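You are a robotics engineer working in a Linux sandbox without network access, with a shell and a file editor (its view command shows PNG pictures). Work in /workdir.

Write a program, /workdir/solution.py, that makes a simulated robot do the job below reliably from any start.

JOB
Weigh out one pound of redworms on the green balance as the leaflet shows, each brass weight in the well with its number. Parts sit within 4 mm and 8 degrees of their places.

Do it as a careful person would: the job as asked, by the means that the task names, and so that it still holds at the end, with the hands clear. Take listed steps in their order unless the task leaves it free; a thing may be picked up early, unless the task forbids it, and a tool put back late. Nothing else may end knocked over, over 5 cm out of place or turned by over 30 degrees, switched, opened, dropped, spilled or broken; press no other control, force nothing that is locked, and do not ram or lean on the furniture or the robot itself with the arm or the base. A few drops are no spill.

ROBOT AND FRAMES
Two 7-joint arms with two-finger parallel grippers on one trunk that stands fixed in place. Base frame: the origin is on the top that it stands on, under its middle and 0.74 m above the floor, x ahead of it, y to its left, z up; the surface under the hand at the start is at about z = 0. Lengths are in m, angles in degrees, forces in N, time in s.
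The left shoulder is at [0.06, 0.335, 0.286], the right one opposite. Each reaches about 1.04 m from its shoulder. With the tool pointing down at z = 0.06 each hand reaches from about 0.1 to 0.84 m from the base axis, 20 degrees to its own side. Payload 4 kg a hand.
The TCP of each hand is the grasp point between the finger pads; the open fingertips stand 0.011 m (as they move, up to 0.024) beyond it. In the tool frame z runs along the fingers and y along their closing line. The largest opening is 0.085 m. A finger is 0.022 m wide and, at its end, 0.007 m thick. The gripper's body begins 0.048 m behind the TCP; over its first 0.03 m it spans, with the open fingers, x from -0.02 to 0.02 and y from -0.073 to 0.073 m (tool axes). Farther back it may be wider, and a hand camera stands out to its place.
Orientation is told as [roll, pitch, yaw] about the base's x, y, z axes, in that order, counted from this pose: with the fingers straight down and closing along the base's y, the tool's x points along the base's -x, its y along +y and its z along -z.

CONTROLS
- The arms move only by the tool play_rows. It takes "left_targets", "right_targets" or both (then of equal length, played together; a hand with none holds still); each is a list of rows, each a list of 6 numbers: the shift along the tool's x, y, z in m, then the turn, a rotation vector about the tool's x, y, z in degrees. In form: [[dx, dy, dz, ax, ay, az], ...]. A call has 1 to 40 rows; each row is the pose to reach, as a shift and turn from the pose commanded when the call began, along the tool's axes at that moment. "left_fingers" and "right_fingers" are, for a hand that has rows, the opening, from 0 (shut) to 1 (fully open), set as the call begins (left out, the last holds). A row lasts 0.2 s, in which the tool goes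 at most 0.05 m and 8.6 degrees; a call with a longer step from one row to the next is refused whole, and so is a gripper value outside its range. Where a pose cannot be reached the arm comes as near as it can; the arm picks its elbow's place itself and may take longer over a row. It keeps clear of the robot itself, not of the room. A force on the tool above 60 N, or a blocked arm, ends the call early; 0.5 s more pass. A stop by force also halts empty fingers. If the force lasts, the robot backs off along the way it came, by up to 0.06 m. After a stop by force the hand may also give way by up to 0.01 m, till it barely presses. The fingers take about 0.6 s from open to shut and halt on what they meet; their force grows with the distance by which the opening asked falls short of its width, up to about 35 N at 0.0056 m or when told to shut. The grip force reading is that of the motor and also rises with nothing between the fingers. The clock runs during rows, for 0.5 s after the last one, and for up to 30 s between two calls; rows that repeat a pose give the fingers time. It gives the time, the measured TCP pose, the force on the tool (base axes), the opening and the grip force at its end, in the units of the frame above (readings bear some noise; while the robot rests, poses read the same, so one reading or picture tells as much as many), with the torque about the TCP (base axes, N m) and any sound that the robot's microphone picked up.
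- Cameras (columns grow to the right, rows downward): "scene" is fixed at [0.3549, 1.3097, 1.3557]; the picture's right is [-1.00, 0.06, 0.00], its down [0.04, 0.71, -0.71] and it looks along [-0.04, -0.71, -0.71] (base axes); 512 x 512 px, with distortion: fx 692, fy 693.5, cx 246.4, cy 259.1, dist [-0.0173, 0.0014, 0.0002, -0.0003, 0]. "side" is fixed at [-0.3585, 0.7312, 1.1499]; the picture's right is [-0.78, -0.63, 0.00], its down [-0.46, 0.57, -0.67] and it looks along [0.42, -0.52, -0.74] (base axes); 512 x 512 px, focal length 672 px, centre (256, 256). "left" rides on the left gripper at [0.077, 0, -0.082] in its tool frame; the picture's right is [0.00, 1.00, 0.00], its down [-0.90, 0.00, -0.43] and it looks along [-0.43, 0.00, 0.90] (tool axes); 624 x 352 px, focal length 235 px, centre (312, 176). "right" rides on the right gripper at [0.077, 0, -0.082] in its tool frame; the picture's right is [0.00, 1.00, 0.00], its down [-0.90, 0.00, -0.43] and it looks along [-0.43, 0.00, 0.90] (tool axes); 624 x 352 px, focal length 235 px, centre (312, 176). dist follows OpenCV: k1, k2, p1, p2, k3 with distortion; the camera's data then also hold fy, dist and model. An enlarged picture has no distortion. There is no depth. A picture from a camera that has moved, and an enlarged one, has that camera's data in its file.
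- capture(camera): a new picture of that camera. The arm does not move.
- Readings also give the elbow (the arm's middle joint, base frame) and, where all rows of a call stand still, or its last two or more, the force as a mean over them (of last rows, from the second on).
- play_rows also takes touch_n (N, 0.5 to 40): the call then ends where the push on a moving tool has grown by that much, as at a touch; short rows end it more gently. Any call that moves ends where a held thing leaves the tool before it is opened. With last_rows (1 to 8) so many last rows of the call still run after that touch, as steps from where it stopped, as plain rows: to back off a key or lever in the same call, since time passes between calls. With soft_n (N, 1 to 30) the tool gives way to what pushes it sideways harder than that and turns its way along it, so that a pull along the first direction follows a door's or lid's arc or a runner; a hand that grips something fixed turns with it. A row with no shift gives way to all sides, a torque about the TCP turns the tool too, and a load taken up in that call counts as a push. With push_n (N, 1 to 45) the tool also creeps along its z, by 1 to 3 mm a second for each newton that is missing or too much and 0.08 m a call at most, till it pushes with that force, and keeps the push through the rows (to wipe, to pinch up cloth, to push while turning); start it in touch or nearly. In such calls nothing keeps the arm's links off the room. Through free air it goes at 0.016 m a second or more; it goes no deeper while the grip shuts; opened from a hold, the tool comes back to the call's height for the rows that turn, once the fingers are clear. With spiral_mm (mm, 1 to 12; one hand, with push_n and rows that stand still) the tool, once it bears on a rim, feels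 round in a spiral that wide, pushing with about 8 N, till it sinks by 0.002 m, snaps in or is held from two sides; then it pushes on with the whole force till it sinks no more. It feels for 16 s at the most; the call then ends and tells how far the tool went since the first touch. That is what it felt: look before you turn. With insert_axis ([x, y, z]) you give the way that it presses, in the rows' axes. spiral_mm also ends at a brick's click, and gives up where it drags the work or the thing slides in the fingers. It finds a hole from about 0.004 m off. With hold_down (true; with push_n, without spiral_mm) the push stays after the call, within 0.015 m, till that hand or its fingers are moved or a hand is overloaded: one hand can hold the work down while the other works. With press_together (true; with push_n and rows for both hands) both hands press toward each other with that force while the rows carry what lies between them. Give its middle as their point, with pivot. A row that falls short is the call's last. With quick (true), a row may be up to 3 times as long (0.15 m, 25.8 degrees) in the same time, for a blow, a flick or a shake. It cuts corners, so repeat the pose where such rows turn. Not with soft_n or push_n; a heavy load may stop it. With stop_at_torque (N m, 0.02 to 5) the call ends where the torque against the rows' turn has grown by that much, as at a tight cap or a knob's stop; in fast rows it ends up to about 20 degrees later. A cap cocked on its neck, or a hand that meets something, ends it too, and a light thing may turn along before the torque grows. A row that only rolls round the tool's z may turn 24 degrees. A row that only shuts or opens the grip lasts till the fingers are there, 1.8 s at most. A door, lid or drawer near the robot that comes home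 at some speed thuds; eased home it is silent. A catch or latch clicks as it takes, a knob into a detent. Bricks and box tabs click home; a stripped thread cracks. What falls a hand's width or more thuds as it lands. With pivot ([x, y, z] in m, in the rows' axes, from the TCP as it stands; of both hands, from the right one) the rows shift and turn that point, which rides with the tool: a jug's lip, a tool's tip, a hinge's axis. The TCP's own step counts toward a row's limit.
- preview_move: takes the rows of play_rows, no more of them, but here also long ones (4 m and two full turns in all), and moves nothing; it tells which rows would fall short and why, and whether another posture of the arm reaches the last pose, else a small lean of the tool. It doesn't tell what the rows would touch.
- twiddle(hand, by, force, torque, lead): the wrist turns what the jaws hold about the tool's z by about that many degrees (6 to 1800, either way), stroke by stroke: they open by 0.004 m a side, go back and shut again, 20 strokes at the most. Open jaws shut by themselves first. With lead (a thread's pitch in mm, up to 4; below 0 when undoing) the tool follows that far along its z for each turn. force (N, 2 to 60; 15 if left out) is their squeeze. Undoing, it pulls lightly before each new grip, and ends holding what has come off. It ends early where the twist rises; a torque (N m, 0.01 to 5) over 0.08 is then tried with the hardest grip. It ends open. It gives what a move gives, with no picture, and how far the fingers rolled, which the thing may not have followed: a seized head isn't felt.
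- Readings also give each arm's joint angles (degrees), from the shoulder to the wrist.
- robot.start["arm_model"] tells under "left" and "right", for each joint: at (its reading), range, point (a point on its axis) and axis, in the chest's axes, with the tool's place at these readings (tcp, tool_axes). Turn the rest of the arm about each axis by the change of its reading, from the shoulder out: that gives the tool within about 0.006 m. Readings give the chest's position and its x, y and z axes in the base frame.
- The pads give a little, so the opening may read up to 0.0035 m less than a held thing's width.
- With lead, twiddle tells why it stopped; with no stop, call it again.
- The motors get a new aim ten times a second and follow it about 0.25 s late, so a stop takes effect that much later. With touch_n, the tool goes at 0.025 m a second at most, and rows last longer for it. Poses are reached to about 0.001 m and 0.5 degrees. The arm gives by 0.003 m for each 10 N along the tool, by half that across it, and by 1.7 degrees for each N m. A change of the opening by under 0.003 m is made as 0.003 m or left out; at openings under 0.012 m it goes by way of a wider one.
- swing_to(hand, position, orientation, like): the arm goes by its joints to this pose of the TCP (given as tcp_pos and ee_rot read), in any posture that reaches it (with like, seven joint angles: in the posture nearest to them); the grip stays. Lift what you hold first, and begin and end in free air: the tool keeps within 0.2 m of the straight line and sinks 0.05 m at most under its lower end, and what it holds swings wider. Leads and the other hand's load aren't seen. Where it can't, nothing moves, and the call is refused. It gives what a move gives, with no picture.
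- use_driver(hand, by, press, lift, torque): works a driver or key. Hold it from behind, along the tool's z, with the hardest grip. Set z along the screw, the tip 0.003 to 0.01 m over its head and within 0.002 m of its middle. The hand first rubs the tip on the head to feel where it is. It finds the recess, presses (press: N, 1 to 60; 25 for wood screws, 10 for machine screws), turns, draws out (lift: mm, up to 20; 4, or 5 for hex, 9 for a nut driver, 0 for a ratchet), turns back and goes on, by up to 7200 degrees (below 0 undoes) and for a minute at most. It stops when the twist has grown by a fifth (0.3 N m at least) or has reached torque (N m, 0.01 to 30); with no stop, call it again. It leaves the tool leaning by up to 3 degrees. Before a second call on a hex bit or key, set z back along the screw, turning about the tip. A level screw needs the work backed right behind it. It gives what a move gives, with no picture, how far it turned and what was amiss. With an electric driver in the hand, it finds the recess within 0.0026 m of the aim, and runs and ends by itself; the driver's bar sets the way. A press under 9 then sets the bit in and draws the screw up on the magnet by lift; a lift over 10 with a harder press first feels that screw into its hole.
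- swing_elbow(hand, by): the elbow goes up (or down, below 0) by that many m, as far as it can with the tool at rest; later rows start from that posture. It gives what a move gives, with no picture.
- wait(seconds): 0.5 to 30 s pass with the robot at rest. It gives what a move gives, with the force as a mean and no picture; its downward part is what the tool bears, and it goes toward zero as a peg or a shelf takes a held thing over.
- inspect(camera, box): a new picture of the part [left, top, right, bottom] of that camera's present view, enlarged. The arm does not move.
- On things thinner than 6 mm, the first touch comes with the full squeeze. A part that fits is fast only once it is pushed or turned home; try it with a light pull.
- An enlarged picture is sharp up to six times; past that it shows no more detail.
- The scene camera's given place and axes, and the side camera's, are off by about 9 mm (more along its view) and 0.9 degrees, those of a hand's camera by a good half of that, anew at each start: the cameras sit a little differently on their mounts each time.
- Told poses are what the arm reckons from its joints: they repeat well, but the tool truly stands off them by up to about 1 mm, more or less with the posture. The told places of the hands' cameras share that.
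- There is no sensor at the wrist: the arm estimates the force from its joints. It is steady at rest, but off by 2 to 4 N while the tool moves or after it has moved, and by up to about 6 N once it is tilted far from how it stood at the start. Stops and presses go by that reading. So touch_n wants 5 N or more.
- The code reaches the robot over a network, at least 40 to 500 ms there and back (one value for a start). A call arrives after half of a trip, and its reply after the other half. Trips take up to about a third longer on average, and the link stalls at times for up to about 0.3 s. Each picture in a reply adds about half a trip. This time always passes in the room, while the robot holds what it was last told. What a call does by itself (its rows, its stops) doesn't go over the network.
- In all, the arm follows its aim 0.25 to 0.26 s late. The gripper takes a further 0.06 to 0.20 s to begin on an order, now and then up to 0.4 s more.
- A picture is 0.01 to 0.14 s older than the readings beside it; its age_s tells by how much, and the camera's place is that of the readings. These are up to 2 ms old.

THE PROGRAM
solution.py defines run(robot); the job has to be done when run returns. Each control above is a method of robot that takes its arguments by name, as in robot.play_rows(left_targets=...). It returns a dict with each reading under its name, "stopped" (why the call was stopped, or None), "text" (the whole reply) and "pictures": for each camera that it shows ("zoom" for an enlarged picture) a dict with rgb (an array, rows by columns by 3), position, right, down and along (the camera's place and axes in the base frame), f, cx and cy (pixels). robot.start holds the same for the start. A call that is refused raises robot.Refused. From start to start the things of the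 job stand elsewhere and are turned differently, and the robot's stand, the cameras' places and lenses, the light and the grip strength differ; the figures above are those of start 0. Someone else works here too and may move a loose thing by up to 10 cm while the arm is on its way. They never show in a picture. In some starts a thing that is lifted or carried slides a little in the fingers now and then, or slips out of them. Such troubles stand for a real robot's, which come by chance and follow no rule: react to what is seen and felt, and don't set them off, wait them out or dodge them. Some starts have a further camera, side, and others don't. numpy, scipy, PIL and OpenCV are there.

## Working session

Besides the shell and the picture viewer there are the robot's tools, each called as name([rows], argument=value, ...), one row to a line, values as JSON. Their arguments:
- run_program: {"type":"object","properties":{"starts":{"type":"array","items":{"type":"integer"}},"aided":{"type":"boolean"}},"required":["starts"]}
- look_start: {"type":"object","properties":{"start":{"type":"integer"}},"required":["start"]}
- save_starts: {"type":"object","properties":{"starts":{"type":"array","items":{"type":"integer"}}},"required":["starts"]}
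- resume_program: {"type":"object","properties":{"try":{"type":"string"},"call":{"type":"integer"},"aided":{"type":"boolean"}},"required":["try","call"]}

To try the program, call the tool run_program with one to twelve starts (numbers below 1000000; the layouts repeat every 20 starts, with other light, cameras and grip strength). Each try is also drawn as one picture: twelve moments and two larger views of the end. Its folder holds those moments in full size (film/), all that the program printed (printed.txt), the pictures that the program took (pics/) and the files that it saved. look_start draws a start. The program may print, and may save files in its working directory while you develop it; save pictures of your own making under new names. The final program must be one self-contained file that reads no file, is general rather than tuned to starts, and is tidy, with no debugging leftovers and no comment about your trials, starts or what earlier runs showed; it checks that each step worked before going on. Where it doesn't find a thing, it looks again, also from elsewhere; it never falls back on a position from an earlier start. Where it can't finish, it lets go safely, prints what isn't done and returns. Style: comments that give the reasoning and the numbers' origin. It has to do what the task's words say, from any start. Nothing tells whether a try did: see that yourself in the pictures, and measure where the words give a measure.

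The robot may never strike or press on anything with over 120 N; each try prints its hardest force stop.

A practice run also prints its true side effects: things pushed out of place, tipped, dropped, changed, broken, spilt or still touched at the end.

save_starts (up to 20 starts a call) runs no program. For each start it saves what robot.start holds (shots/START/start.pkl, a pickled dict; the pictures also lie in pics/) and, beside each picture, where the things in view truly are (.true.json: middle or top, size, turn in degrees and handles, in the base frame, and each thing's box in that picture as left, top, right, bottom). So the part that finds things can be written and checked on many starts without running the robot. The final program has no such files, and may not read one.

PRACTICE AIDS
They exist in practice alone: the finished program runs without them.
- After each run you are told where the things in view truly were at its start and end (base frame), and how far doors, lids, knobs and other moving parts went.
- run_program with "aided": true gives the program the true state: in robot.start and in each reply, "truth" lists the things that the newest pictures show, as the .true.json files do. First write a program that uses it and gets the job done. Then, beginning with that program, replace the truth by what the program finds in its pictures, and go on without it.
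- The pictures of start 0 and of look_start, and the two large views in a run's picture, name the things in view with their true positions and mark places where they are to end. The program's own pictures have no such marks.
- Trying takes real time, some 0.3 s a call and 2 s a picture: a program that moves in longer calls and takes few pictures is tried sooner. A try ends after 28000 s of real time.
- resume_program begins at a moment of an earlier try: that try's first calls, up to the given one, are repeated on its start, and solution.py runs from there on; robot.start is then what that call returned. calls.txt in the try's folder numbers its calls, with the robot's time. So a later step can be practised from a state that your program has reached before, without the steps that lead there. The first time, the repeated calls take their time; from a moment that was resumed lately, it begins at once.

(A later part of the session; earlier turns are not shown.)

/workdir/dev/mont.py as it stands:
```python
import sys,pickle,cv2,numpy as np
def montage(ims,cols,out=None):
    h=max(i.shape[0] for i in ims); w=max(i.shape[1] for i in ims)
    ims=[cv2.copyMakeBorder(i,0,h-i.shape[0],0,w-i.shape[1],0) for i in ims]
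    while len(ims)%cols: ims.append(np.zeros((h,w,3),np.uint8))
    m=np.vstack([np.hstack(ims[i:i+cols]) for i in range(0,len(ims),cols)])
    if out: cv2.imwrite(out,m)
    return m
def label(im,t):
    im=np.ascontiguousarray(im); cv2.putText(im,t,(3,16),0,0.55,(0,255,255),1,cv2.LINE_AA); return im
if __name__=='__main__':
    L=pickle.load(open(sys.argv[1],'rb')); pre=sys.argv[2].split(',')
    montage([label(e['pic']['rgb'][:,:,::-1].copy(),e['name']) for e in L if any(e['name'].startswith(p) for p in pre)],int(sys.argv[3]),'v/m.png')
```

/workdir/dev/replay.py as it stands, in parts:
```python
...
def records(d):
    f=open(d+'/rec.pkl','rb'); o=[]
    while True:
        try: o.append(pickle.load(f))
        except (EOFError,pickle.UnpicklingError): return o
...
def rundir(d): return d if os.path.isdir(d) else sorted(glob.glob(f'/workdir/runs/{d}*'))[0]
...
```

```bash
cd /workdir && grep -B42 -A8 "SETBACK.*would not go" runs/014_start64/diag.txt | cut -c1-200
```

```text
[470 1473.0s]    rows right 7 {'touch_n': 7} tcp (137.5,-227.2,61.9) F [3.0, 0.8, 0.8] w 0.0694 g 0.0
[471 1475.2s]    rows right 5 {'right_fingers': 0.0} tcp (137.5,-227.5,62.4) F [2.6, 0.4, 4.5] w 0.0547 g 43.6
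[472 1478.3s]    rows right 11 {} tcp (141.4,-197.7,140.3) F [1.9, -0.5, -3.7] w 0.0547 g 43.1
[473 1478.3s] gauge 0.76 cup of re at(146.7,-199.0,115.2) tilt 12.0 yaw 0.8 slid (-0.4,-0.2,0.8) [-0.2 -0.1 -0.8] lag (1.0,-0.5,-0.1)  | err(-0.3,-1.0,1.2) true tilt 11 yaw 142.0
[478 1489.3s] gauge 0.74 cup of re at(232.0,154.1,209.9) tilt 0.1 yaw -46.3 slid (-0.3,-0.1,0.5) [ 0.1 -0.1 -0.1] lag (0.5,-0.7,-0.0)  | err(-1.0,-1.9,1.9) true tilt 0 yaw 95.0
[479 1489.3s] refit ok  0.94 white cup at(256.5,193.7,110.8) tilt 0.1 yaw 103.3 moved(0.2,-0.0,-0.5) 0.1deg views [479] | err(-0.5,-1.3,0.8) true tilt 0 yaw 13.0
[480 1495.2s]    rows right 6 {'touch_n': 7} tcp (233.8,155.7,168.6) F [0.6, 0.7, 0.0] w 0.0547 g 43.6
[481 1495.2s] gauge 0.82 cup of re at(232.1,154.2,143.0) tilt 0.1 yaw -46.7 slid (-0.3,-0.1,0.4) [ 0.1 -0.1 -0.1] lag (0.8,-1.3,-0.5)  | err(-0.9,-1.8,1.0) true tilt 0 yaw 95.0
[482 1495.2s] refit ok  0.74 white cup at(257.4,193.7,110.8) tilt 0.2 yaw 103.9 moved(0.9,0.0,-0.1) 0.6deg views [482] | err(0.4,-1.3,0.8) true tilt 0 yaw 13.0
[483 1499.7s] STOPPED play_rows stopped in row 8 (right hand): the force on the tool changed by as much as was asked; the commanded pose now lies on the row's line, as far along as the tool got
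[483 1499.7s]    rows right 8 {'touch_n': 10} tcp (236.4,156.7,156.3) F [2.7, 0.2, 0.8] w 0.0547 g 43.3
[484 1499.7s] gauge 0.82 cup of re at(234.4,155.3,130.4) tilt 0.1 yaw -46.2 slid (-0.1,-0.0,0.2) [ 0.1  0.  -0. ] lag (0.7,-0.8,0.0)  | err(-1.6,-1.7,1.4) true tilt 0 yaw 95.0
[485 1502.2s]    rows right 4 {} tcp (236.4,156.7,169.5) F [0.4, 1.2, -4.0] w 0.0547 g 43.5
[486 1503.3s]    rows right 1 {'touch_n': 7} tcp (236.5,156.5,169.3) F [1.7, 1.2, -3.1] w 0.0547 g 43.8
[487 1503.3s] gauge 0.79 cup of re at(234.6,155.1,143.2) tilt 0.7 yaw -46.7 slid (-0.0,-0.0,0.1) [0.1 0.  0. ] lag (0.1,-1.3,-0.2)  | err(-1.4,-1.9,1.2) true tilt 1 yaw 95.0
[488 1503.3s] refit ok  0.78 white cup at(257.3,193.7,110.8) tilt 0.2 yaw 103.9 moved(-0.0,-0.0,0.0) 0.0deg views [488] | err(0.3,-1.3,0.8) true tilt 0 yaw 13.0
[489 1507.5s] STOPPED play_rows stopped in row 8 (right hand): the force on the tool changed by as much as was asked; the commanded pose now lies on the row's line, as far along as the tool got
[489 1507.5s]    rows right 8 {'touch_n': 10} tcp (235.6,157.1,155.9) F [1.8, 1.9, 1.3] w 0.0547 g 44.0
[490 1507.5s] gauge 0.80 cup of re at(233.8,155.3,129.7) tilt 0.2 yaw -46.0 slid (-0.1,0.0,0.1) [-0.  0.  0.] lag (0.4,-1.1,-0.1)  | err(-1.2,-1.7,0.7) true tilt 0 yaw 96.0
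[491 1510.0s]    rows right 4 {} tcp (236.2,156.3,169.7) F [2.4, 0.8, -2.2] w 0.0547 g 43.7
[492 1511.1s]    rows right 1 {'touch_n': 7} tcp (236.2,156.6,170.5) F [1.0, 1.9, -3.1] w 0.0547 g 43.7
[493 1511.1s] gauge 0.79 cup of re at(234.2,154.5,144.2) tilt 0.4 yaw -45.6 slid (0.1,0.0,-0.1) [0.1 0.1 0. ] lag (0.4,-1.5,0.0)  | err(-1.8,-1.5,1.2) true tilt 1 yaw 96.0
[494 1511.1s] refit ok  0.88 white cup at(257.8,193.6,110.8) tilt 0.3 yaw 104.2 moved(0.4,-0.1,0.1) 0.3deg views [494] | err(0.8,-1.4,0.8) true tilt 0 yaw 13.0
[495 1516.1s] STOPPED play_rows stopped in row 9 (right hand): the force on the tool changed by as much as was asked; the commanded pose now lies on the row's line, as far along as the tool got
[495 1516.1s]    rows right 9 {'touch_n': 10} tcp (237.9,156.5,156.0) F [2.0, -0.1, 1.1] w 0.0547 g 43.6
[496 1516.1s] gauge 0.82 cup of re at(235.9,154.9,129.8) tilt 0.3 yaw -46.2 slid (-0.0,0.0,0.0) [0.  0.1 0.1] lag (0.6,-0.8,-0.3)  | err(-2.1,-2.1,0.8) true tilt 0 yaw 96.0
[497 1518.6s]    rows right 4 {} tcp (237.7,156.5,169.9) F [1.9, 0.4, -2.9] w 0.0547 g 43.6
[498 1519.8s]    rows right 1 {'touch_n': 7} tcp (237.0,156.0,169.2) F [1.4, 0.2, -2.1] w 0.0547 g 43.1
[499 1519.8s] gauge 0.80 cup of re at(235.0,154.3,143.5) tilt 0.4 yaw -46.3 slid (0.1,-0.0,-0.0) [0.1 0.1 0.1] lag (0.5,-1.8,-0.0)  | err(-2.0,-1.7,1.5) true tilt 0 yaw 96.0
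[500 1519.8s] rss MB 206
[500 1519.8s] refit ok  0.84 white cup at(257.7,193.8,111.2) tilt 0.3 yaw 104.2 moved(-0.1,0.2,0.3) 0.0deg views [500] | err(0.7,-1.2,1.2) true tilt 0 yaw 13.0
[501 1524.0s] STOPPED play_rows stopped in row 8 (right hand): the force on the tool changed by as much as was asked; the commanded pose now lies on the row's line, as far along as the tool got
[501 1524.0s]    rows right 8 {'touch_n': 10} tcp (235.8,158.4,155.7) F [2.8, 1.5, 0.8] w 0.0547 g 43.7
[502 1524.0s] gauge 0.81 cup of re at(234.0,156.8,129.8) tilt 0.8 yaw -45.9 slid (-0.0,0.1,-0.0) [-0.   0.   0.2] lag (0.8,-0.9,0.1)  | err(-2.0,-2.2,0.8) true tilt 1 yaw 96.0
[503 1526.5s]    rows right 4 {} tcp (236.1,157.9,169.1) F [2.3, 0.8, -3.2] w 0.0547 g 43.5
[504 1527.7s]    rows right 1 {'touch_n': 7} tcp (236.3,157.0,169.1) F [0.9, 1.3, -2.0] w 0.0547 g 43.7
[505 1527.7s] gauge 0.78 cup of re at(234.2,155.2,143.4) tilt 0.3 yaw -45.4 slid (-0.0,-0.0,0.0) [ 0.   0.1 -0.1] lag (0.5,-1.2,-0.6)  | err(-1.8,-1.8,1.4) true tilt 0 yaw 97.0
[506 1527.7s] refit ok  0.92 white cup at(258.5,194.0,111.2) tilt 0.4 yaw 104.2 moved(0.8,0.2,0.1) 0.1deg views [506] | err(1.5,-1.0,1.2) true tilt 0 yaw 13.0
[507 1532.5s] STOPPED play_rows stopped in row 8 (right hand): the force on the tool changed by as much as was asked; the commanded pose now lies on the row's line, as far along as the tool got
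[507 1532.5s]    rows right 8 {'touch_n': 10} tcp (237.2,156.0,156.0) F [2.2, -0.5, 0.8] w 0.0547 g 43.6
[508 1532.5s] gauge 0.77 cup of re at(234.8,154.0,130.0) tilt 0.2 yaw -45.7 slid (-0.1,0.1,0.1) [-0.2 -0.  -0.1] lag (0.8,-1.2,-0.1)  | err(-2.2,-2.0,1.0) true tilt 0 yaw 96.0
[509 1535.5s]    rows right 4 {} tcp (237.0,155.2,169.7) F [1.8, 0.2, -2.0] w 0.0547 g 43.8
[509 1535.5s] SETBACK the cup of redworms would not go into its place ['white cup holder'] @ ['carry_out', 'put', 'lower']
[510 1536.8s]    rows right 2 {} tcp (236.7,155.2,185.0) F [1.5, -0.2, -4.1] w 0.0547 g 43.4
[514 1548.3s] STOPPED play_rows stopped in row 9 (right hand): the force on the tool changed by as much as was asked; the commanded pose now lies on the row's line, as far along as the tool got
[514 1548.3s]    rows right 9 {'touch_n': 7} tcp (381.9,-57.7,68.1) F [2.4, 1.7, 2.0] w 0.0547 g 43.5
[515 1550.5s]    rows right 5 {'right_fingers': 0.726} tcp (381.9,-57.6,68.1) F [2.5, 2.2, 1.6] w 0.0626 g 0.1
[516 1553.2s]    rows right 9 {} tcp (412.2,-39.8,128.6) F [1.1, 1.0, -0.3] w 0.0626 g 0.1
[517 1555.5s]    rows right 5 {'right_fingers': 1.0} tcp (412.0,-39.7,128.3) F [1.1, 0.9, -0.3] w 0.0853 g 0.0
[534 1617.7s] identify 0.82 white cup at(256.5,195.0,110.8) tilt 0.2 yaw 13.4 views [532, 534] | err(-0.5,-0.0,0.8) true tilt 0 yaw 13.0
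[534 1617.7s] refit BAD 0.14 cup of re at(218.2,218.7,129.5) tilt 0.0 yaw 13.4 moved(-0.8,-0.1,0.5) 0.4deg views [532, 534] | err(-63.8,-13.3,2.5) true tilt 0 yaw 26.0
```

```bash
cd /workdir && cat dev/show.py | head -20; OMP_NUM_THREADS=1 python3 dev/show.py 014_start63 2 329 334 337 338; OMP_NUM_THREADS=1 python3 - <<'E'
import sys; sys.path.insert(0,'/workdir/dev')
from replay import *
L=records(rundir('014_start63'))
print([(i,L[i][0]) for i in range(327,340)])
E
```

```text
# show.py RUN cols n...: the fits made at those call numbers, drawn on their pictures (green: fit, magenta: expected)
import sys; sys.path.insert(0,'/workdir/dev')
from state import *
def loadfits(run):
    d=rundir(run); L=records(d); F=pickle.load(open(d+'/fits.pkl','rb')); cams={h:Camera(L[0],h) for h in HANDS}
    for h,(e,c) in F['cams'].items(): cams[h].error,cams[h].cast=e,c
    shapes={s.name:s for s in WANTED}
    def view(v):
        w=View(cams[v['hand']],list(L[v['n']][2]['pictures'].values())[0],v['width']); w.error=inv(w.pose)@v['pose']; w.n=v['n']; w.truth=L[v['n']][2].get('truth'); return w
    return [(n,views,shapes[name],pose,pre) for n,views,name,pose,pre in F['fits']],view,F
if __name__=='__main__':
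    fits,view,F=loadfits(sys.argv[1]); ims=[]
    for n,views,shape,pose,pre in fits:
        if str(n) in sys.argv[3:]:
            for v in views: ims.append(draw(globals(),view(v),[Thing(shape,pose)],f"{n}:{v['n']} {shape.name[:8]}",float(os.environ.get('Z',1))))
    montage(ims,int(sys.argv[2]),'/workdir/v/m.png')
[(327, 'play_rows'), (328, 'play_rows'), (329, 'inspect'), (330, 'swing_to'), (331, 'swing_to'), (332, 'swing_to'), (333, 'inspect'), (334, 'inspect'), (335, 'swing_to'), (336, 'inspect'), (337, 'inspect'), (338, 'inspect'), (339, 'play_rows')]
```

View /workdir/v/m.png

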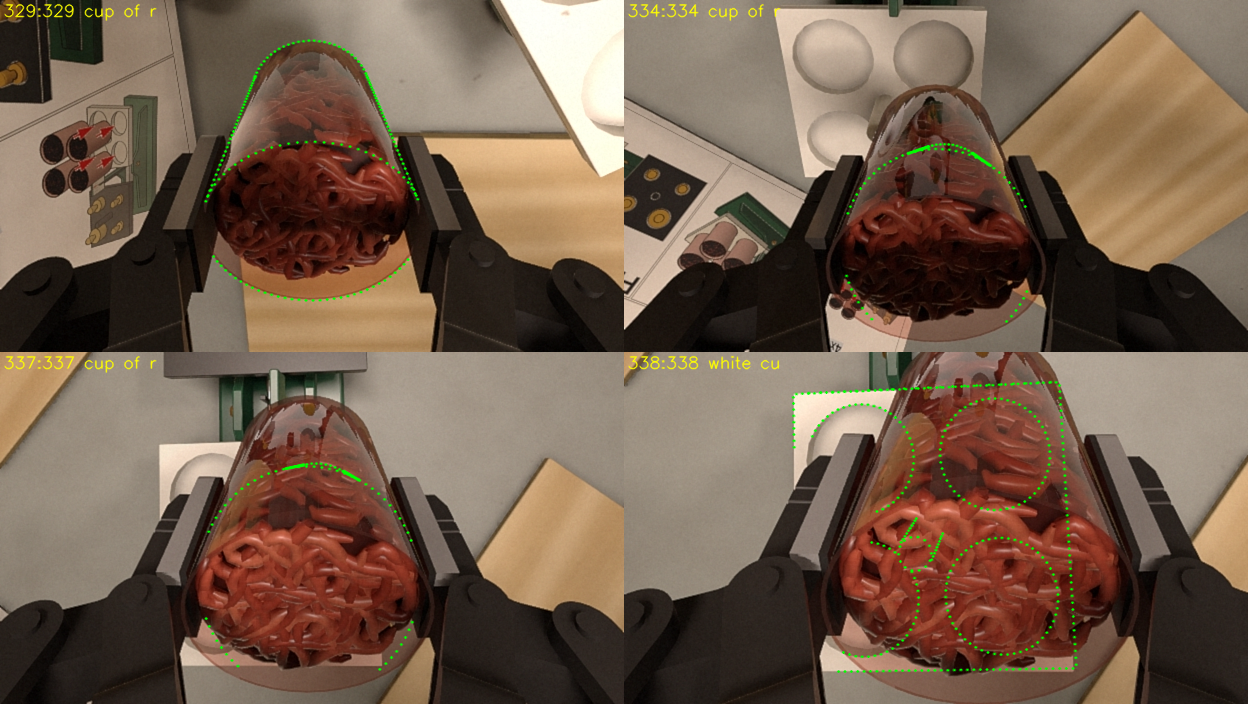

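```bash
cd /workdir; ls; ls src dev; cat build.sh; wc -l src/*.py; grep -n "def gauge" -A75 src/*.py | head -130
```

```text
build.sh
dev
pics
runs
shots
solution.py
src
start0
v
dev:
brass.pkl
cal.pkl
cal13.pkl
collect.py
cups.pkl
cupset.py
data.py
drops.py
ed.py
evalround.py
fake.py
fit0.py
fit1.py
fit2.py
gap.py
k0.py
m2.py
mkresume.py
mont.py
ortho.py
pics.py
red.pkl
replay.py
resume.py
rounds.py
show.py
state.py
stress.py
tomo.py
tomo2.py
upto.py
vis.py
weights.pkl
wrap.py

src:
00_head.py
10_geometry.py
20_shapes.py
30_camera.py
40_kinematics.py
45_room.py
50_arm.py
55_look.py
60_fit.py
65_search.py
70_scene.py
75_plan.py
80_handle.py
90_job.py
#!/bin/bash
# build.sh [extra dev files]: concatenates src into solution.py
cd /workdir; cat src/[0-9]*.py "$@" > solution.py
    25 src/00_head.py
   111 src/10_geometry.py
   244 src/20_shapes.py
   143 src/30_camera.py
   112 src/40_kinematics.py
   125 src/45_room.py
   261 src/50_arm.py
    49 src/55_look.py
   157 src/60_fit.py
   163 src/65_search.py
   247 src/70_scene.py
   269 src/75_plan.py
   194 src/80_handle.py
   112 src/90_job.py
  2212 total
src/80_handle.py:8:def gauge(scene, arm):
src/80_handle.py-9-    """Measures how the held thing sits in the fingers, which may have pushed it or let it slide."""
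src/80_handle.py-10-    thing, blockers = arm.held, scene.room.blockers([arm.held])
src/80_handle.py-11-    # The pads centre it and line it up: it can only have slid in their plane or swivelled about the closing line.
src/80_handle.py-12-    doubts = doubt((0.002, 0.0007), 0.002, (1, 4), 2, inv(arm.grip))
src/80_handle.py-13-    view = arm.look(thing, 0.015)
src/80_handle.py-14-    share, seen = refined(Thing(thing.shape, view.tool @ arm.grip), [view], doubts, blockers)
src/80_handle.py-15-    if share < CLEAR:
src/80_handle.py-16-        wide = arm.look(thing, 0.03)
src/80_handle.py-17-        guesses = [Thing(thing.shape, wide.tool @ rigid((x, 0, z)) @ spin(Y, turn) @ arm.grip)
src/80_handle.py-18-                   for x, z, turn in product((-0.005, 0, 0.005), (0, 0.006, 0.012, 0.018), (-30, -15, 0, 15, 30))]
src/80_handle.py-19-        better, slid = refined(best_fit(guesses, [wide], 1.5 * doubts, 0.003, blockers)[1], [wide], doubts, blockers)
src/80_handle.py-20-        if better > max(FOUND, share + 0.13):  # the best of sixty guesses gains up to 0.1 by chance alone
src/80_handle.py-21-            share, seen, view = better, slid, wide
src/80_handle.py-22-    if share < FAINT - 0.1:  # in front of its like, a thing shows fewer of its edges than it otherwise would
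src/80_handle.py-23-        raise Setback(f"the {thing.shape.name} is not as expected in the fingers", thing)
src/80_handle.py-24-    measured = inv(view.tool) @ seen.pose
src/80_handle.py-25-    # Reflections in a cup's wall put its fit off by about 1 mm, so half of a small change is believed.
src/80_handle.py-26-    small = thing.shape.clear and np.linalg.norm((measured - arm.grip)[:3, 3]) < 0.004
src/80_handle.py-27-    arm.grip = blend(arm.grip, measured, 0 if share < FAINT else 0.5 if small else 1)
src/80_handle.py-28-    thing.pose = view.tool @ arm.grip
src/80_handle.py-29-
src/80_handle.py-30-
src/80_handle.py-31-def locate(scene, arm, thing, doubts):
src/80_handle.py-32-    """Measures a thing anew from where the hand is; each posture has its own small error."""
src/80_handle.py-33-    if not scene.refit(thing, [arm.look(thing, 0.015)], doubts):
src/80_handle.py-34-        raise Setback(f"the {thing.shape.name} is no longer where it was", thing)
src/80_handle.py-35-
src/80_handle.py-36-
src/80_handle.py-37-def approach(scene, plan, pose, opening):
src/80_handle.py-38-    """Brings the hand to a pose that is told in the thing's frame, after a last look at the thing."""
src/80_handle.py-39-    arm, thing, before = plan.arm, plan.thing, plan.thing.middle
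src/80_handle.py-40-    arm.go(plan.q, shifted(thing.pose @ pose, BACK))
src/80_handle.py-41-    locate(scene, arm, thing, doubt(0.003, 0.001, 1.5, 2))
src/80_handle.py-42-    if np.linalg.norm(thing.middle - before) > 0.004:  # more than the plan's clearances allow for
src/80_handle.py-43-        raise Setback(f"the {thing.shape.name} has shifted")
src/80_handle.py-44-    goal = thing.pose @ pose @ arm.lag
src/80_handle.py-45-    arm.set_fingers(opening)
src/80_handle.py-46-    if not arm.move([shifted(goal, BACK - 0.01), goal], touch_n=TOUCH):
src/80_handle.py-47-        raise Setback(f"the hand was stopped short of the {thing.shape.name}", thing)
src/80_handle.py-48-
src/80_handle.py-49-
src/80_handle.py-50-def push(scene, plan):
src/80_handle.py-51-    approach(scene, plan, plan.pose, 0)
src/80_handle.py-52-    plan.arm.move([rigid(plan.stroke) @ plan.arm.pose], touch_n=FIRM)
src/80_handle.py-53-    plan.arm.move([shifted(plan.arm.pose, BACK)], step=0.008)
src/80_handle.py-54-
src/80_handle.py-55-
src/80_handle.py-56-def take(scene, plan):
src/80_handle.py-57-    arm, thing, hold, name = plan.arm, plan.thing, plan.hold, plan.thing.shape.name
src/80_handle.py-58-    approach(scene, plan, hold.pose, plan.opening)
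src/80_handle.py-59-    grasp = arm.pose
src/80_handle.py-60-    arm.set_fingers(0)
src/80_handle.py-61-    if not -0.007 < arm.width - hold.width < 0.003:  # the pads give by up to 3.5 mm
src/80_handle.py-62-        arm.set_fingers(plan.opening)
src/80_handle.py-63-        raise Setback(f"the fingers did not close on the {name} as they should", thing)
src/80_handle.py-64-    arm.held, arm.grip, thing.place = thing, inv(hold.pose), None
src/80_handle.py-65-    if not arm.move([shifted(grasp, 0, RISE), shifted(grasp, BACK, RISE)], step=0.008):
src/80_handle.py-66-        raise Setback(f"the {name} could not be lifted", thing)
src/80_handle.py-67-
src/80_handle.py-68-
src/80_handle.py-69-def lower(scene, arm, place, goal):
src/80_handle.py-70-    """Brings the held thing down into its place. The play is 1.5 mm, so it is measured on the way."""
src/80_handle.py-71-    thing, carrier = arm.held, scene.all(place.carrier)[0]
src/80_handle.py-72-    turn = spin(Z, heading(inv(scene.seat(place)) @ goal))
src/80_handle.py-73-    lowest = Balance.LOWEST + (Tray.FLOOR if thing.shape.round else 0)
src/80_handle.py-74-
src/80_handle.py-75-    def aim(height, aside=(0, 0)):
src/80_handle.py-76-        return rigid((*aside, height)) @ scene.seat(place) @ turn @ inv(arm.grip) @ arm.lag
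src/80_handle.py-77-
src/80_handle.py-78-    if thing.shape.round:
src/80_handle.py-79-        locate(scene, arm, carrier, doubt(0.002, 0.004, 0.3, 1.5))
src/80_handle.py-80-    # The rim stands 8 mm above the seat. After a miss, the next tries feel round about.
src/80_handle.py-81-    for aside in 0.0015 * np.array([(0, 0), (0, 0), (1, 0), (-0.5, 0.87), (-0.5, -0.87)]):
src/80_handle.py-82-        if not arm.move([aim(0.014)], touch_n=TOUCH):
src/80_handle.py-83-            raise Setback(f"something is in the way of the {thing.shape.name}", carrier)
```

```bash
cd /workdir; cat src/00_head.py src/60_fit.py src/80_handle.py src/90_job.py
```

```text
"""Weighs out one pound of redworms on the green balance, in the leaflet's order.

The black plate goes on the left pan and the white holder on the right one; then the
8, 4, 2 and 2 oz weights go into their wells, and the four cups of worms into the holder.

Only the two hand cameras are used. Every part has a model of its edges, which is fitted
to enlarged pictures; fitting the flat parts from many sides also tells how the cameras
sit on their mounts. Each part is measured just before it is taken, again in the fingers
and just above its place, and once more after it is let go. A part that lies on its side
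is first stood up at a free spot; one that slips or is moved is searched for and taken anew.

Lengths are in metres and angles in degrees. A pose is a 4 x 4 matrix in the base frame.
"""
from collections import namedtuple
from contextlib import suppress
from functools import lru_cache
from itertools import product
from operator import itemgetter

import cv2
import numpy as np
from numpy.linalg import inv
from scipy.linalg import block_diag
from scipy.spatial.transform import Rotation

# ----------------------------------------------------------------------------
# Fitting a shape's edges to pictures
# ----------------------------------------------------------------------------
# A shape that is truly there shows 0.65 to 0.95 of its edges as a rule; chance matches give up to 0.5.
# A faint match will do for a thing that is expected, but not to prove that one is there.
FAINT, FOUND, CLEAR = 0.5, 0.58, 0.65


def doubt(across, up, lean, turn, frame=np.eye(4)):
    """How far a pose may be off: the matrix that takes six unit errors to a twist in the thing's frame.

    across, up: metres along x and y, and along z. lean, turn: degrees about these. across and lean
    may be pairs. The axes are those of frame, which is told in the thing's.
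    """
    spans = np.r_[np.broadcast_to(across, 2), up, np.radians(np.r_[np.broadcast_to(lean, 2), turn])] + 1e-5
    r = frame[:3, :3]
    return np.block([[r, np.cross(np.eye(3), frame[:3, 3]) @ r], [0 * r, r]]) * spans


def visible_edges(thing, view, blockers):
    """The thing's edge points that the view can show, in the thing's frame."""
    eye = carry(inv(thing.pose), view.eye)
    edges = thing.shape.edges(eye)
    points = carry(thing.pose, edges[:, :3])
    keep = view.inside(view.project(points), 4) & ~hidden(thing.shape.solids, eye, edges[:, :3], 0.0003)
    keep[keep] = ~hidden(view.fingers + blockers, view.eye, points[keep], -0.001)
    return edges[keep]


def project_edges(view, pose, edges):
    """Each edge point's pixel place, and the direction across the edge there, toward the thing's axis."""
    uv = view.project(carry(pose, edges[:, :3]))
    along = unit(view.project(carry(pose, edges[:, :3] + 1e-4 * edges[:, 3:])) - uv)
    across, inward = along[:, ::-1] * [1, -1], view.project(carry(pose, edges[:, :3] * Z)) - uv
    return uv, across * np.where((across * inward).sum(1, keepdims=True) < 0, -1, 1)


def nearest_edges(view, thing, edges, reach):
    """Searches across each edge point for a step in colour, within about reach pixels.

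    Returns the direction across, the step's offset in pixels and how sure it is, from 0 to 1.
    A change of hue counts more than one of brightness, which may be a shadow's.
    """
    uv, across = project_edges(view, thing.pose, edges)
    # Worms are 2 mm thick; a mean over twice that along the edge blurs them and keeps the cup.
    stride = max(1, round(0.0009 * view.scale(thing.middle))) if thing.shape.clear else 1
    n = int(2.5 * reach) + 2 + stride
    steps = np.arange(-n, n + 1)
    places = uv[:, None] + steps[:, None] * across[:, None]
    along = stride * across[:, None, ::-1] * [-1, 1]
    profile = sample(view.rgb, np.clip([places + k * along for k in (-3, -1, 1, 3)], 0, view.size - 1)).mean(0)
    change, middle = (profile[:, 2:] - profile[:, :-2]) / 2, profile[:, 1:-1] + 10
    bright = (change * unit(middle)).sum(2)
    slope = np.sqrt(bright ** 2 + 6 * np.maximum((change ** 2).sum(2) - bright ** 2, 0))
    a, b, c = slope[:, :-2], slope[:, 1:-1], slope[:, 2:]
    offset = steps[2:-2] + np.clip(0.5 * (a - c) / np.minimum(a - 2 * b + c, -1e-6), -0.5, 0.5)
    contrast = b / (middle[:, 1:-1].mean(2) + 20)
    sure = ((b >= a) & (b > c)) * contrast ** 2 / (contrast ** 2 + 0.05 ** 2)
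    if thing.shape.clear:
        # The outline of a clear wall is fainter than the worms behind it, and not red.
        # Its near rim is where the milky wall ends and the bare, redder worms begin.
        redness = np.log(middle[..., 0] / middle[..., 1]) - view.camera.cast[0]
        outline = ramp(-redness[:, :-2], -0.55, -0.35) * ramp(-redness[:, 2:], -0.75, -0.5)
        rise = cv2.filter2D(redness, -1, np.sign(np.arange(-stride - 1, stride + 2))[None] / (stride + 1),
                            borderType=cv2.BORDER_REPLICATE)
        near_rim = thing.shape.near_rim(carry(inv(thing.pose), view.eye), edges[:, :3])
        sure = sure * np.where(near_rim[:, None], 1.3 * ramp(rise[:, 1:-1], 0.06, 0.25), outline)
    best = (sure * np.exp(-0.5 * (offset / reach) ** 2)).argmax(1)
    rows = np.arange(len(uv))
    return across, offset[rows, best], sure[rows, best]


def fit(sights, doubts, reach, blockers=lambda thing: [], mounts=False):
    """Moves things until their edges lie on those in the pictures (robust Gauss-Newton).

    sights: pairs of a thing and a view of it. doubts: a doubt() for each thing. reach: how far off
    the edges may be at first, in metres. Each view's pose may give a little, and with mounts
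    the cameras' places on the hands do too. Returns the share of the visible edges that were found.
    """
    views = list(dict.fromkeys(view for _, view in sights))
    cameras = list(dict.fromkeys(view.camera for view in views)) if mounts else []
    # With one view, its own error is left in the thing's pose, as a hand that moves on from there needs it.
    loose = views if len(views) > 1 else []
    for view in views:
        view.error = np.eye(4)
    owners = [*doubts, *loose, *cameras]
    slot = {owner: np.arange(6 * i, 6 * i + 6) for i, owner in enumerate(owners)}
    to_units = block_diag(*(inv(doubts[o] if o in doubts else np.diag(o.DOUBT)) for o in owners))
    stiffness = to_units.T @ to_units
    first = {thing: thing.pose for thing in doubts}
    for stage, share in enumerate((1, 1, 0.7, 0.5, 0.35, 0.25, 0.15, 0.1, 0, 0)):
        if stage in (0, 7):
            edges = [visible_edges(thing, view, blockers(thing)) for thing, view in sights]
        moved = np.concatenate([twist(inv(first[o]) @ o.pose if o in doubts else o.error) for o in owners])
        matrix, pull, found = stiffness.copy(), -stiffness @ moved, []
        for (thing, view), points in zip(sights, edges):
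            if len(points) < 6:
                continue
            scale = view.scale(thing.middle)
            # In the end edges are held to 0.25 mm, the shapes' own accuracy, or to a pixel.
            close = max(1.0, 0.00025 * scale)
            width = max(close, share * reach * scale)
            across, offset, sure = nearest_edges(view, thing, points, width)
            found += list(ramp(sure, 0.1, 0.5) * np.exp(-0.5 * (offset / close) ** 2))
            # How each offset changes with a twist of the thing, and with one of the camera.
            local = inv(view.pose) @ thing.pose
            seen = carry(local, points[:, :3])
            rate = np.c_[across, -(across * seen[:, :2]).sum(1) / seen[:, 2]] * view.f / seen[:, 2:]
            own = rate @ local[:3, :3]
            blocks = [(thing, np.c_[own, np.cross(points[:, :3], own)])]
            blocks += [(o, -np.c_[rate, np.cross(seen, rate)]) for o in (view, view.camera) if o in slot]
            index = np.concatenate([slot[o] for o, _ in blocks])
            jac = np.concatenate([block for _, block in blocks], 1)
            # Neighbouring points share their errors, so a sight counts as 60 points at the most.
            trust = sure / (1 + (offset / width) ** 2) ** 2 / (0.4 * width) ** 2 * min(1, 60 / len(points))
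            matrix[np.ix_(index, index)] += jac.T @ (jac * trust[:, None])
            pull[index] += jac.T @ (trust * offset)
        step = np.linalg.solve(matrix, pull)
        for owner in owners:
            change = rigid(*step[slot[owner]].reshape(2, 3))
            if owner in doubts:
                owner.pose = owner.pose @ change
            else:
                owner.error = owner.error @ change
    return sum(found) / max(len(found), 20)  # a handful of points proves nothing


def best_fit(guesses, views, doubts, reach, blockers):
    """Fits each guess and returns the best: (share of its edges found, thing)."""
    shares = [fit([(guess, view) for view in views], {guess: doubts}, reach, lambda _: blockers) for guess in guesses]
    return max(shares), guesses[int(np.argmax(shares))]


def refined(thing, views, doubts, blockers):
    """The best fit about the thing's pose: (share of its edges found, thing).

    Reflections and edges that run side by side can hold a fit in a wrong place, so it is begun
    from several poses; one that ends far from the expected pose must fit that much better.
    """
    def attempt(pose, errors, slack, reach):
        start = Thing(thing.shape, pose @ rigid(*(doubts @ errors).reshape(2, 3)))
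        share, fitted = best_fit([start], views, slack * doubts, reach, blockers)
        surprise = np.linalg.solve(doubts, twist(inv(thing.pose) @ fitted.pose))
        return share - 0.04 * np.log1p(surprise @ surprise / 2), share, fitted

    tries = [attempt(thing.pose, np.zeros(6), *how) for how in ((0.2, 0.001), (1, 0.003))]
    if max(share for _, share, _ in tries) < thing.shape.sure:
        leans = [(0, 0, 0, r * np.cos(a + r), r * np.sin(a + r), 0)
                 for r in (1.2, 2.4) for a in np.arange(6) * np.pi / 3]
        shifts = [(x, y, 0, 0, 0, 0) for x, y in product((-1.5, 0, 1.5), repeat=2)]
        shifts += [(0, 0, z, 0, 0, 0) for z in (-1.5, 1.5)]
        tries += [attempt(thing.pose, errors, 1, 0.003) for errors in leans * (not thing.shape.level) + shifts]
    best = max(tries, key=itemgetter(0))
    nudges = np.random.default_rng(0).normal(0, 0.4, (3, 6))
    return max([best] + [attempt(best[2].pose, errors, 0.7, 0.0015) for errors in nudges], key=itemgetter(0))[1:]


# ----------------------------------------------------------------------------
# Taking and setting down
# ----------------------------------------------------------------------------
TOUCH = 7  # newtons; the estimate is off by up to 4 while the tool moves
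FIRM = 10  # the same, plus the 4.5 N with which the loaded beam pushes back


def gauge(scene, arm):
    """Measures how the held thing sits in the fingers, which may have pushed it or let it slide."""
    thing, blockers = arm.held, scene.room.blockers([arm.held])
    # The pads centre it and line it up: it can only have slid in their plane or swivelled about the closing line.
    doubts = doubt((0.002, 0.0007), 0.002, (1, 4), 2, inv(arm.grip))
    view = arm.look(thing, 0.015)
    share, seen = refined(Thing(thing.shape, view.tool @ arm.grip), [view], doubts, blockers)
    if share < CLEAR:
        wide = arm.look(thing, 0.03)
        guesses = [Thing(thing.shape, wide.tool @ rigid((x, 0, z)) @ spin(Y, turn) @ arm.grip)
                   for x, z, turn in product((-0.005, 0, 0.005), (0, 0.006, 0.012, 0.018), (-30, -15, 0, 15, 30))]
        better, slid = refined(best_fit(guesses, [wide], 1.5 * doubts, 0.003, blockers)[1], [wide], doubts, blockers)
        if better > max(FOUND, share + 0.13):  # the best of sixty guesses gains up to 0.1 by chance alone
            share, seen, view = better, slid, wide
    if share < FAINT - 0.1:  # in front of its like, a thing shows fewer of its edges than it otherwise would
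        raise Setback(f"the {thing.shape.name} is not as expected in the fingers", thing)
    measured = inv(view.tool) @ seen.pose
    # Reflections in a cup's wall put its fit off by about 1 mm, so half of a small change is believed.
    small = thing.shape.clear and np.linalg.norm((measured - arm.grip)[:3, 3]) < 0.004
    arm.grip = blend(arm.grip, measured, 0 if share < FAINT else 0.5 if small else 1)
    thing.pose = view.tool @ arm.grip


def locate(scene, arm, thing, doubts):
    """Measures a thing anew from where the hand is; each posture has its own small error."""
    if not scene.refit(thing, [arm.look(thing, 0.015)], doubts):
        raise Setback(f"the {thing.shape.name} is no longer where it was", thing)


def approach(scene, plan, pose, opening):
    """Brings the hand to a pose that is told in the thing's frame, after a last look at the thing."""
    arm, thing, before = plan.arm, plan.thing, plan.thing.middle
    arm.go(plan.q, shifted(thing.pose @ pose, BACK))
    locate(scene, arm, thing, doubt(0.003, 0.001, 1.5, 2))
    if np.linalg.norm(thing.middle - before) > 0.004:  # more than the plan's clearances allow for
        raise Setback(f"the {thing.shape.name} has shifted")
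    goal = thing.pose @ pose @ arm.lag
    arm.set_fingers(opening)
    if not arm.move([shifted(goal, BACK - 0.01), goal], touch_n=TOUCH):
        raise Setback(f"the hand was stopped short of the {thing.shape.name}", thing)


def push(scene, plan):
    approach(scene, plan, plan.pose, 0)
    plan.arm.move([rigid(plan.stroke) @ plan.arm.pose], touch_n=FIRM)
    plan.arm.move([shifted(plan.arm.pose, BACK)], step=0.008)


def take(scene, plan):
    arm, thing, hold, name = plan.arm, plan.thing, plan.hold, plan.thing.shape.name
    approach(scene, plan, hold.pose, plan.opening)
    grasp = arm.pose
    arm.set_fingers(0)
    if not -0.007 < arm.width - hold.width < 0.003:  # the pads give by up to 3.5 mm
        arm.set_fingers(plan.opening)
        raise Setback(f"the fingers did not close on the {name} as they should", thing)
    arm.held, arm.grip, thing.place = thing, inv(hold.pose), None
    if not arm.move([shifted(grasp, 0, RISE), shifted(grasp, BACK, RISE)], step=0.008):
        raise Setback(f"the {name} could not be lifted", thing)


def lower(scene, arm, place, goal):
    """Brings the held thing down into its place. The play is 1.5 mm, so it is measured on the way."""
    thing, carrier = arm.held, scene.all(place.carrier)[0]
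    turn = spin(Z, heading(inv(scene.seat(place)) @ goal))
    lowest = Balance.LOWEST + (Tray.FLOOR if thing.shape.round else 0)

    def aim(height, aside=(0, 0)):
        return rigid((*aside, height)) @ scene.seat(place) @ turn @ inv(arm.grip) @ arm.lag

    if thing.shape.round:
        locate(scene, arm, carrier, doubt(0.002, 0.004, 0.3, 1.5))
    # The rim stands 8 mm above the seat. After a miss, the next tries feel round about.
    for aside in 0.0015 * np.array([(0, 0), (0, 0), (1, 0), (-0.5, 0.87), (-0.5, -0.87)]):
        if not arm.move([aim(0.014)], touch_n=TOUCH):
            raise Setback(f"something is in the way of the {thing.shape.name}", carrier)
        gauge(scene, arm)
        if thing.shape.round:
            scene.refit(carrier, [arm.look(carrier, 0.005)], doubt(0.0007, 0.001, 0.2, 0.4))
        # A raised pan gives way, so only near its stop does the height tell the seat from the rim.
        sink = max(0.0005, scene.seat(place)[2, 3] - lowest - 0.0005)
        arm.move([aim(0.012, aside), aim(-sink, aside)], step=0.003, touch_n=FIRM)
        # On a rim it may swivel in the fingers instead of stopping the arm: the foot's highest point tells.
        lag = arm.lag
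        gauge(scene, arm)
        arm.lag = lag  # that picture was taken while the arm gave
        if carry(thing.pose, thing.shape.foot)[:, 2].max() < lowest + 0.005:
            if sink > 0.002:
                arm.move([aim(0, aside)], step=0.002)  # lets the pan come back gently
            return
        arm.move([shifted(arm.pose, 0, 0.014)], step=0.004)
    raise Setback(f"the {thing.shape.name} would not go into its place", carrier)


def release(arm, width):
    arm.held = None
    arm.set_fingers(max(width, arm.width) + SPARE[1])
    arm.move([shifted(arm.pose, BACK)], step=0.008)
    arm.open()


def put(scene, plan):
    """Sets the held thing down: in its place if there is a way, else at a free spot. Tells which."""
    arm, thing, place, width, stow = plan.arm, plan.thing, plan.place, plan.hold.width, plan.stow
    for _ in range(3):  # it may slide in the fingers on the way, and then the way is chosen anew
        grip = arm.grip
        stow = best_stow(arm, thing, Hold(0, inv(grip), width), destinations(scene, arm, thing, place)) or stow
        arm.go(stow.q, shifted(stow.goal @ inv(grip), 0, HOVER))
        gauge(scene, arm)
        slid = twist(inv(grip) @ arm.grip)
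        if np.linalg.norm(slid[:3]) < 0.003 and np.linalg.norm(slid[3:]) < np.radians(6):
            break
    if stow.final:
        lower(scene, arm, place, stow.goal)
    else:
        down = stow.goal @ inv(arm.grip) @ arm.lag
        arm.move([shifted(down, 0, HOVER - 0.01), shifted(down, 0, -0.002)], touch_n=TOUCH)
    release(arm, width)
    return stow.final


def perches(shape):
    """Poses, told from the seat, in which one side of the foot rests on the rim, 8 mm up."""
    for turn, over in product(range(0, 360, 45), (0.003, 0.007)):
        half = carry(spin(Z, -turn), shape.foot)[:, 0].max()
        lean = turned_about(np.eye(4), -half * X, spin(Y, -np.degrees(np.arctan2(0.008, 2 * half - over))))
        yield spin(Z, turn) @ rigid(over * X) @ lean @ spin(Z, -turn)


def verify(scene, thing, place, views):
    """Makes sure that a thing sits in its place. A bad or faint result earns pictures from two more sides."""
    shape = thing.shape
    doubts = doubt(0.0015, 0.002, 3, 0) if shape.round else doubt(0.0015, 0.004, 1, 1.5)
    seat = scene.seat(place) @ spin(Z, heading(inv(scene.seat(place)) @ thing.pose))
    for enough in (CLEAR, FOUND):
        if shape.round:
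            thing.pose = seat
        share = scene.refit(thing, views, doubts)
        rival, perched = best_fit([Thing(shape, seat @ pose) for pose in perches(shape)], views, doubts, 0.002,
                                  scene.room.blockers([thing]))
        if rival > max(share + 0.03, FAINT):
            share, thing.pose = rival, perched.pose
        if share >= enough and scene.sits(thing, place):
            thing.pose = thing.pose @ aligned(Z, thing.pose[2, :3])  # what sits in its place stands level
            return
        if enough == CLEAR:
            views = views + scene.close_views(thing, (35, 35), 0.015, views)
    thing.place = None
    raise Setback(f"the {shape.name} does not sit right", *([] if share >= FOUND else [thing]))


def carry_out(scene, plan):
    arm, thing, place = plan.arm, plan.thing, plan.place
    carrier = scene.all(place.carrier)[0] if place else None
    arm.other.park()
    if plan.stow.final and place.carrier is BALANCE:
        # A tray hides its pan. So the pan is measured first, from the posture that will bring the tray.
        arm.go(plan.stow.q)
        locate(scene, arm, carrier, doubt(0.002, 0.001, 0, 1))
    take(scene, plan)
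    gauge(scene, arm)
    if not put(scene, plan):
        locate(scene, arm, thing, doubt(0.002, 0.002, 3, 2))
        scene.settle(thing)
        return
    thing.place = place
    if thing.shape.round:  # the pan may have moved when the fingers let go
        scene.refit(carrier, [arm.look(carrier, 0.01)], doubt(0.001, 0.004, 0.3, 1))
    verify(scene, thing, place, [arm.look(thing, 0.015)])


def let_go(scene, arm):
    """After a setback: sets down whatever is held, by feel, and takes the hand out into free air."""
    thing = arm.held
    if thing:
        arm.move([shifted(arm.pose, 0, max(0.015, HOVER + 0.03 - thing.shell[:, 2].min()))], step=0.008)
        stow = best_stow(arm, thing, Hold(0, inv(arm.grip), arm.width), destinations(scene, arm, thing, None))
        with suppress(NoWay):
            if stow:
                arm.go(stow.q, shifted(stow.goal @ inv(arm.grip), 0, HOVER))
        arm.move([shifted(arm.pose, 0, -thing.shell[:, 2].min() - 0.01)], touch_n=TOUCH)
        release(arm, arm.width)
    arm.escape(Arm.TRANSIT)
    arm.open()
    return [thing] if thing else []


# ----------------------------------------------------------------------------
# The job
# ----------------------------------------------------------------------------
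def recover(scene, setback):
    """Frees the hands, drops what is in doubt from the record, and finds it again."""
    print(f"Setback: {setback}.")
    doubted = list(setback.doubted)
    for arm in scene.arms:
        try:
            doubted += let_go(scene, arm)
        except Setback as another:
            doubted += another.doubted
            if not arm.held:
                arm.open()
    for thing in doubted:
        scene.forget(thing)
    return list(dict.fromkeys(doubted))


def check(scene):
    """Looks at each tray from two sides and measures all that should sit on it. Tells whether the pans are level."""
    plate, holder = trays = [scene.occupant(place) for place in STEPS[0] + STEPS[1]]
    for tray in trays:
        views = scene.close_views(tray, (30, 30), 0.04)
        verify(scene, tray, tray.place, views)
        for well in PLACES:
            if well.carrier is tray.shape:
                verify(scene, scene.occupant(well), well, views)
    return abs(plate.pose[2, 3] - holder.pose[2, 3]) < 0.004  # a beam on its stop sets them 6 mm apart


def set_aside(scene, thing):
    """Takes a thing to a free spot. Tells whether there was a way."""
    for arm in scene.nearest_arms(thing):
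        arm.other.park()
        plan = plan_move(scene, arm, thing, None)
        if plan:
            carry_out(scene, plan)
            return True
    return False


def push_out(scene, thing):
    """Pushes a weight or cup into the open. Tells whether there was a way."""
    for arm in scene.nearest_arms(thing):
        arm.other.park()
        plan = plan_push(scene, arm, thing)
        if plan:
            push(scene, plan)
            return True
    return False


def make_room(scene, places):
    """For when nothing that is due can be taken: clears what is on it or beside it, else pushes it into the open."""
    due = [thing for thing in scene.things if not thing.place and any(place.shape is thing.shape for place in places)]
    for thing in due:
        beside = [other for other in scene.things if other.shape.round and not other.place and other not in due
                  and np.linalg.norm(other.middle - thing.middle) < thing.shape.radius + 0.1]  # a hand's breadth
        if any(set_aside(scene, other) for other in scene.riders(thing) + beside):
            return
    for thing in due:
        if thing.shape.round and push_out(scene, thing):
            raise Setback(f"the {thing.shape.name} had to be pushed, and may have rolled on", thing)
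    raise Setback("nothing that is due can be found and taken", *due)


def work(scene):
    """Fills the places step by step. Tells whether all are filled and the beam is level."""
    last_seen, searched, stalls = [], False, 0
    for _ in range(50):  # ten parts, and ample moves for stops on the way and for setbacks
        try:
            if not searched:
                scene.search(last_seen, (2 * stalls, 2 * stalls + 1))
                searched = True
            steps = [[place for place in step if not scene.occupant(place)] for step in STEPS]
            places = next(filter(None, steps), None)
            if not places:
                return check(scene)
            plan = choose(scene, places) if scene.all(BALANCE) else None
            if plan:
                carry_out(scene, plan)
            elif stalls < 8:  # enough to empty a tray and then try something else
                stalls += 1
                make_room(scene, places)
            else:
                break
        except Setback as setback:
            last_seen, searched = recover(scene, setback), False
    return False


def run(robot):
    scene, done = Scene(robot), False
    for _ in range(3):
        try:
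            scene.first_look()
        except Setback as setback:
            recover(scene, setback)
        else:
            done = work(scene)
            break
    for arm in scene.arms:
        try:
            arm.park()
        except Setback as setback:
            print(f"Setback: {setback}.")
    if done:
        print("One pound of redworms is weighed out.")
    else:
        undone = [f"placing the {place.shape.name}" for place in PLACES if not scene.occupant(place)]
        print(f"Not done: {', '.join(undone + ['seeing the beam level'])}.")
```

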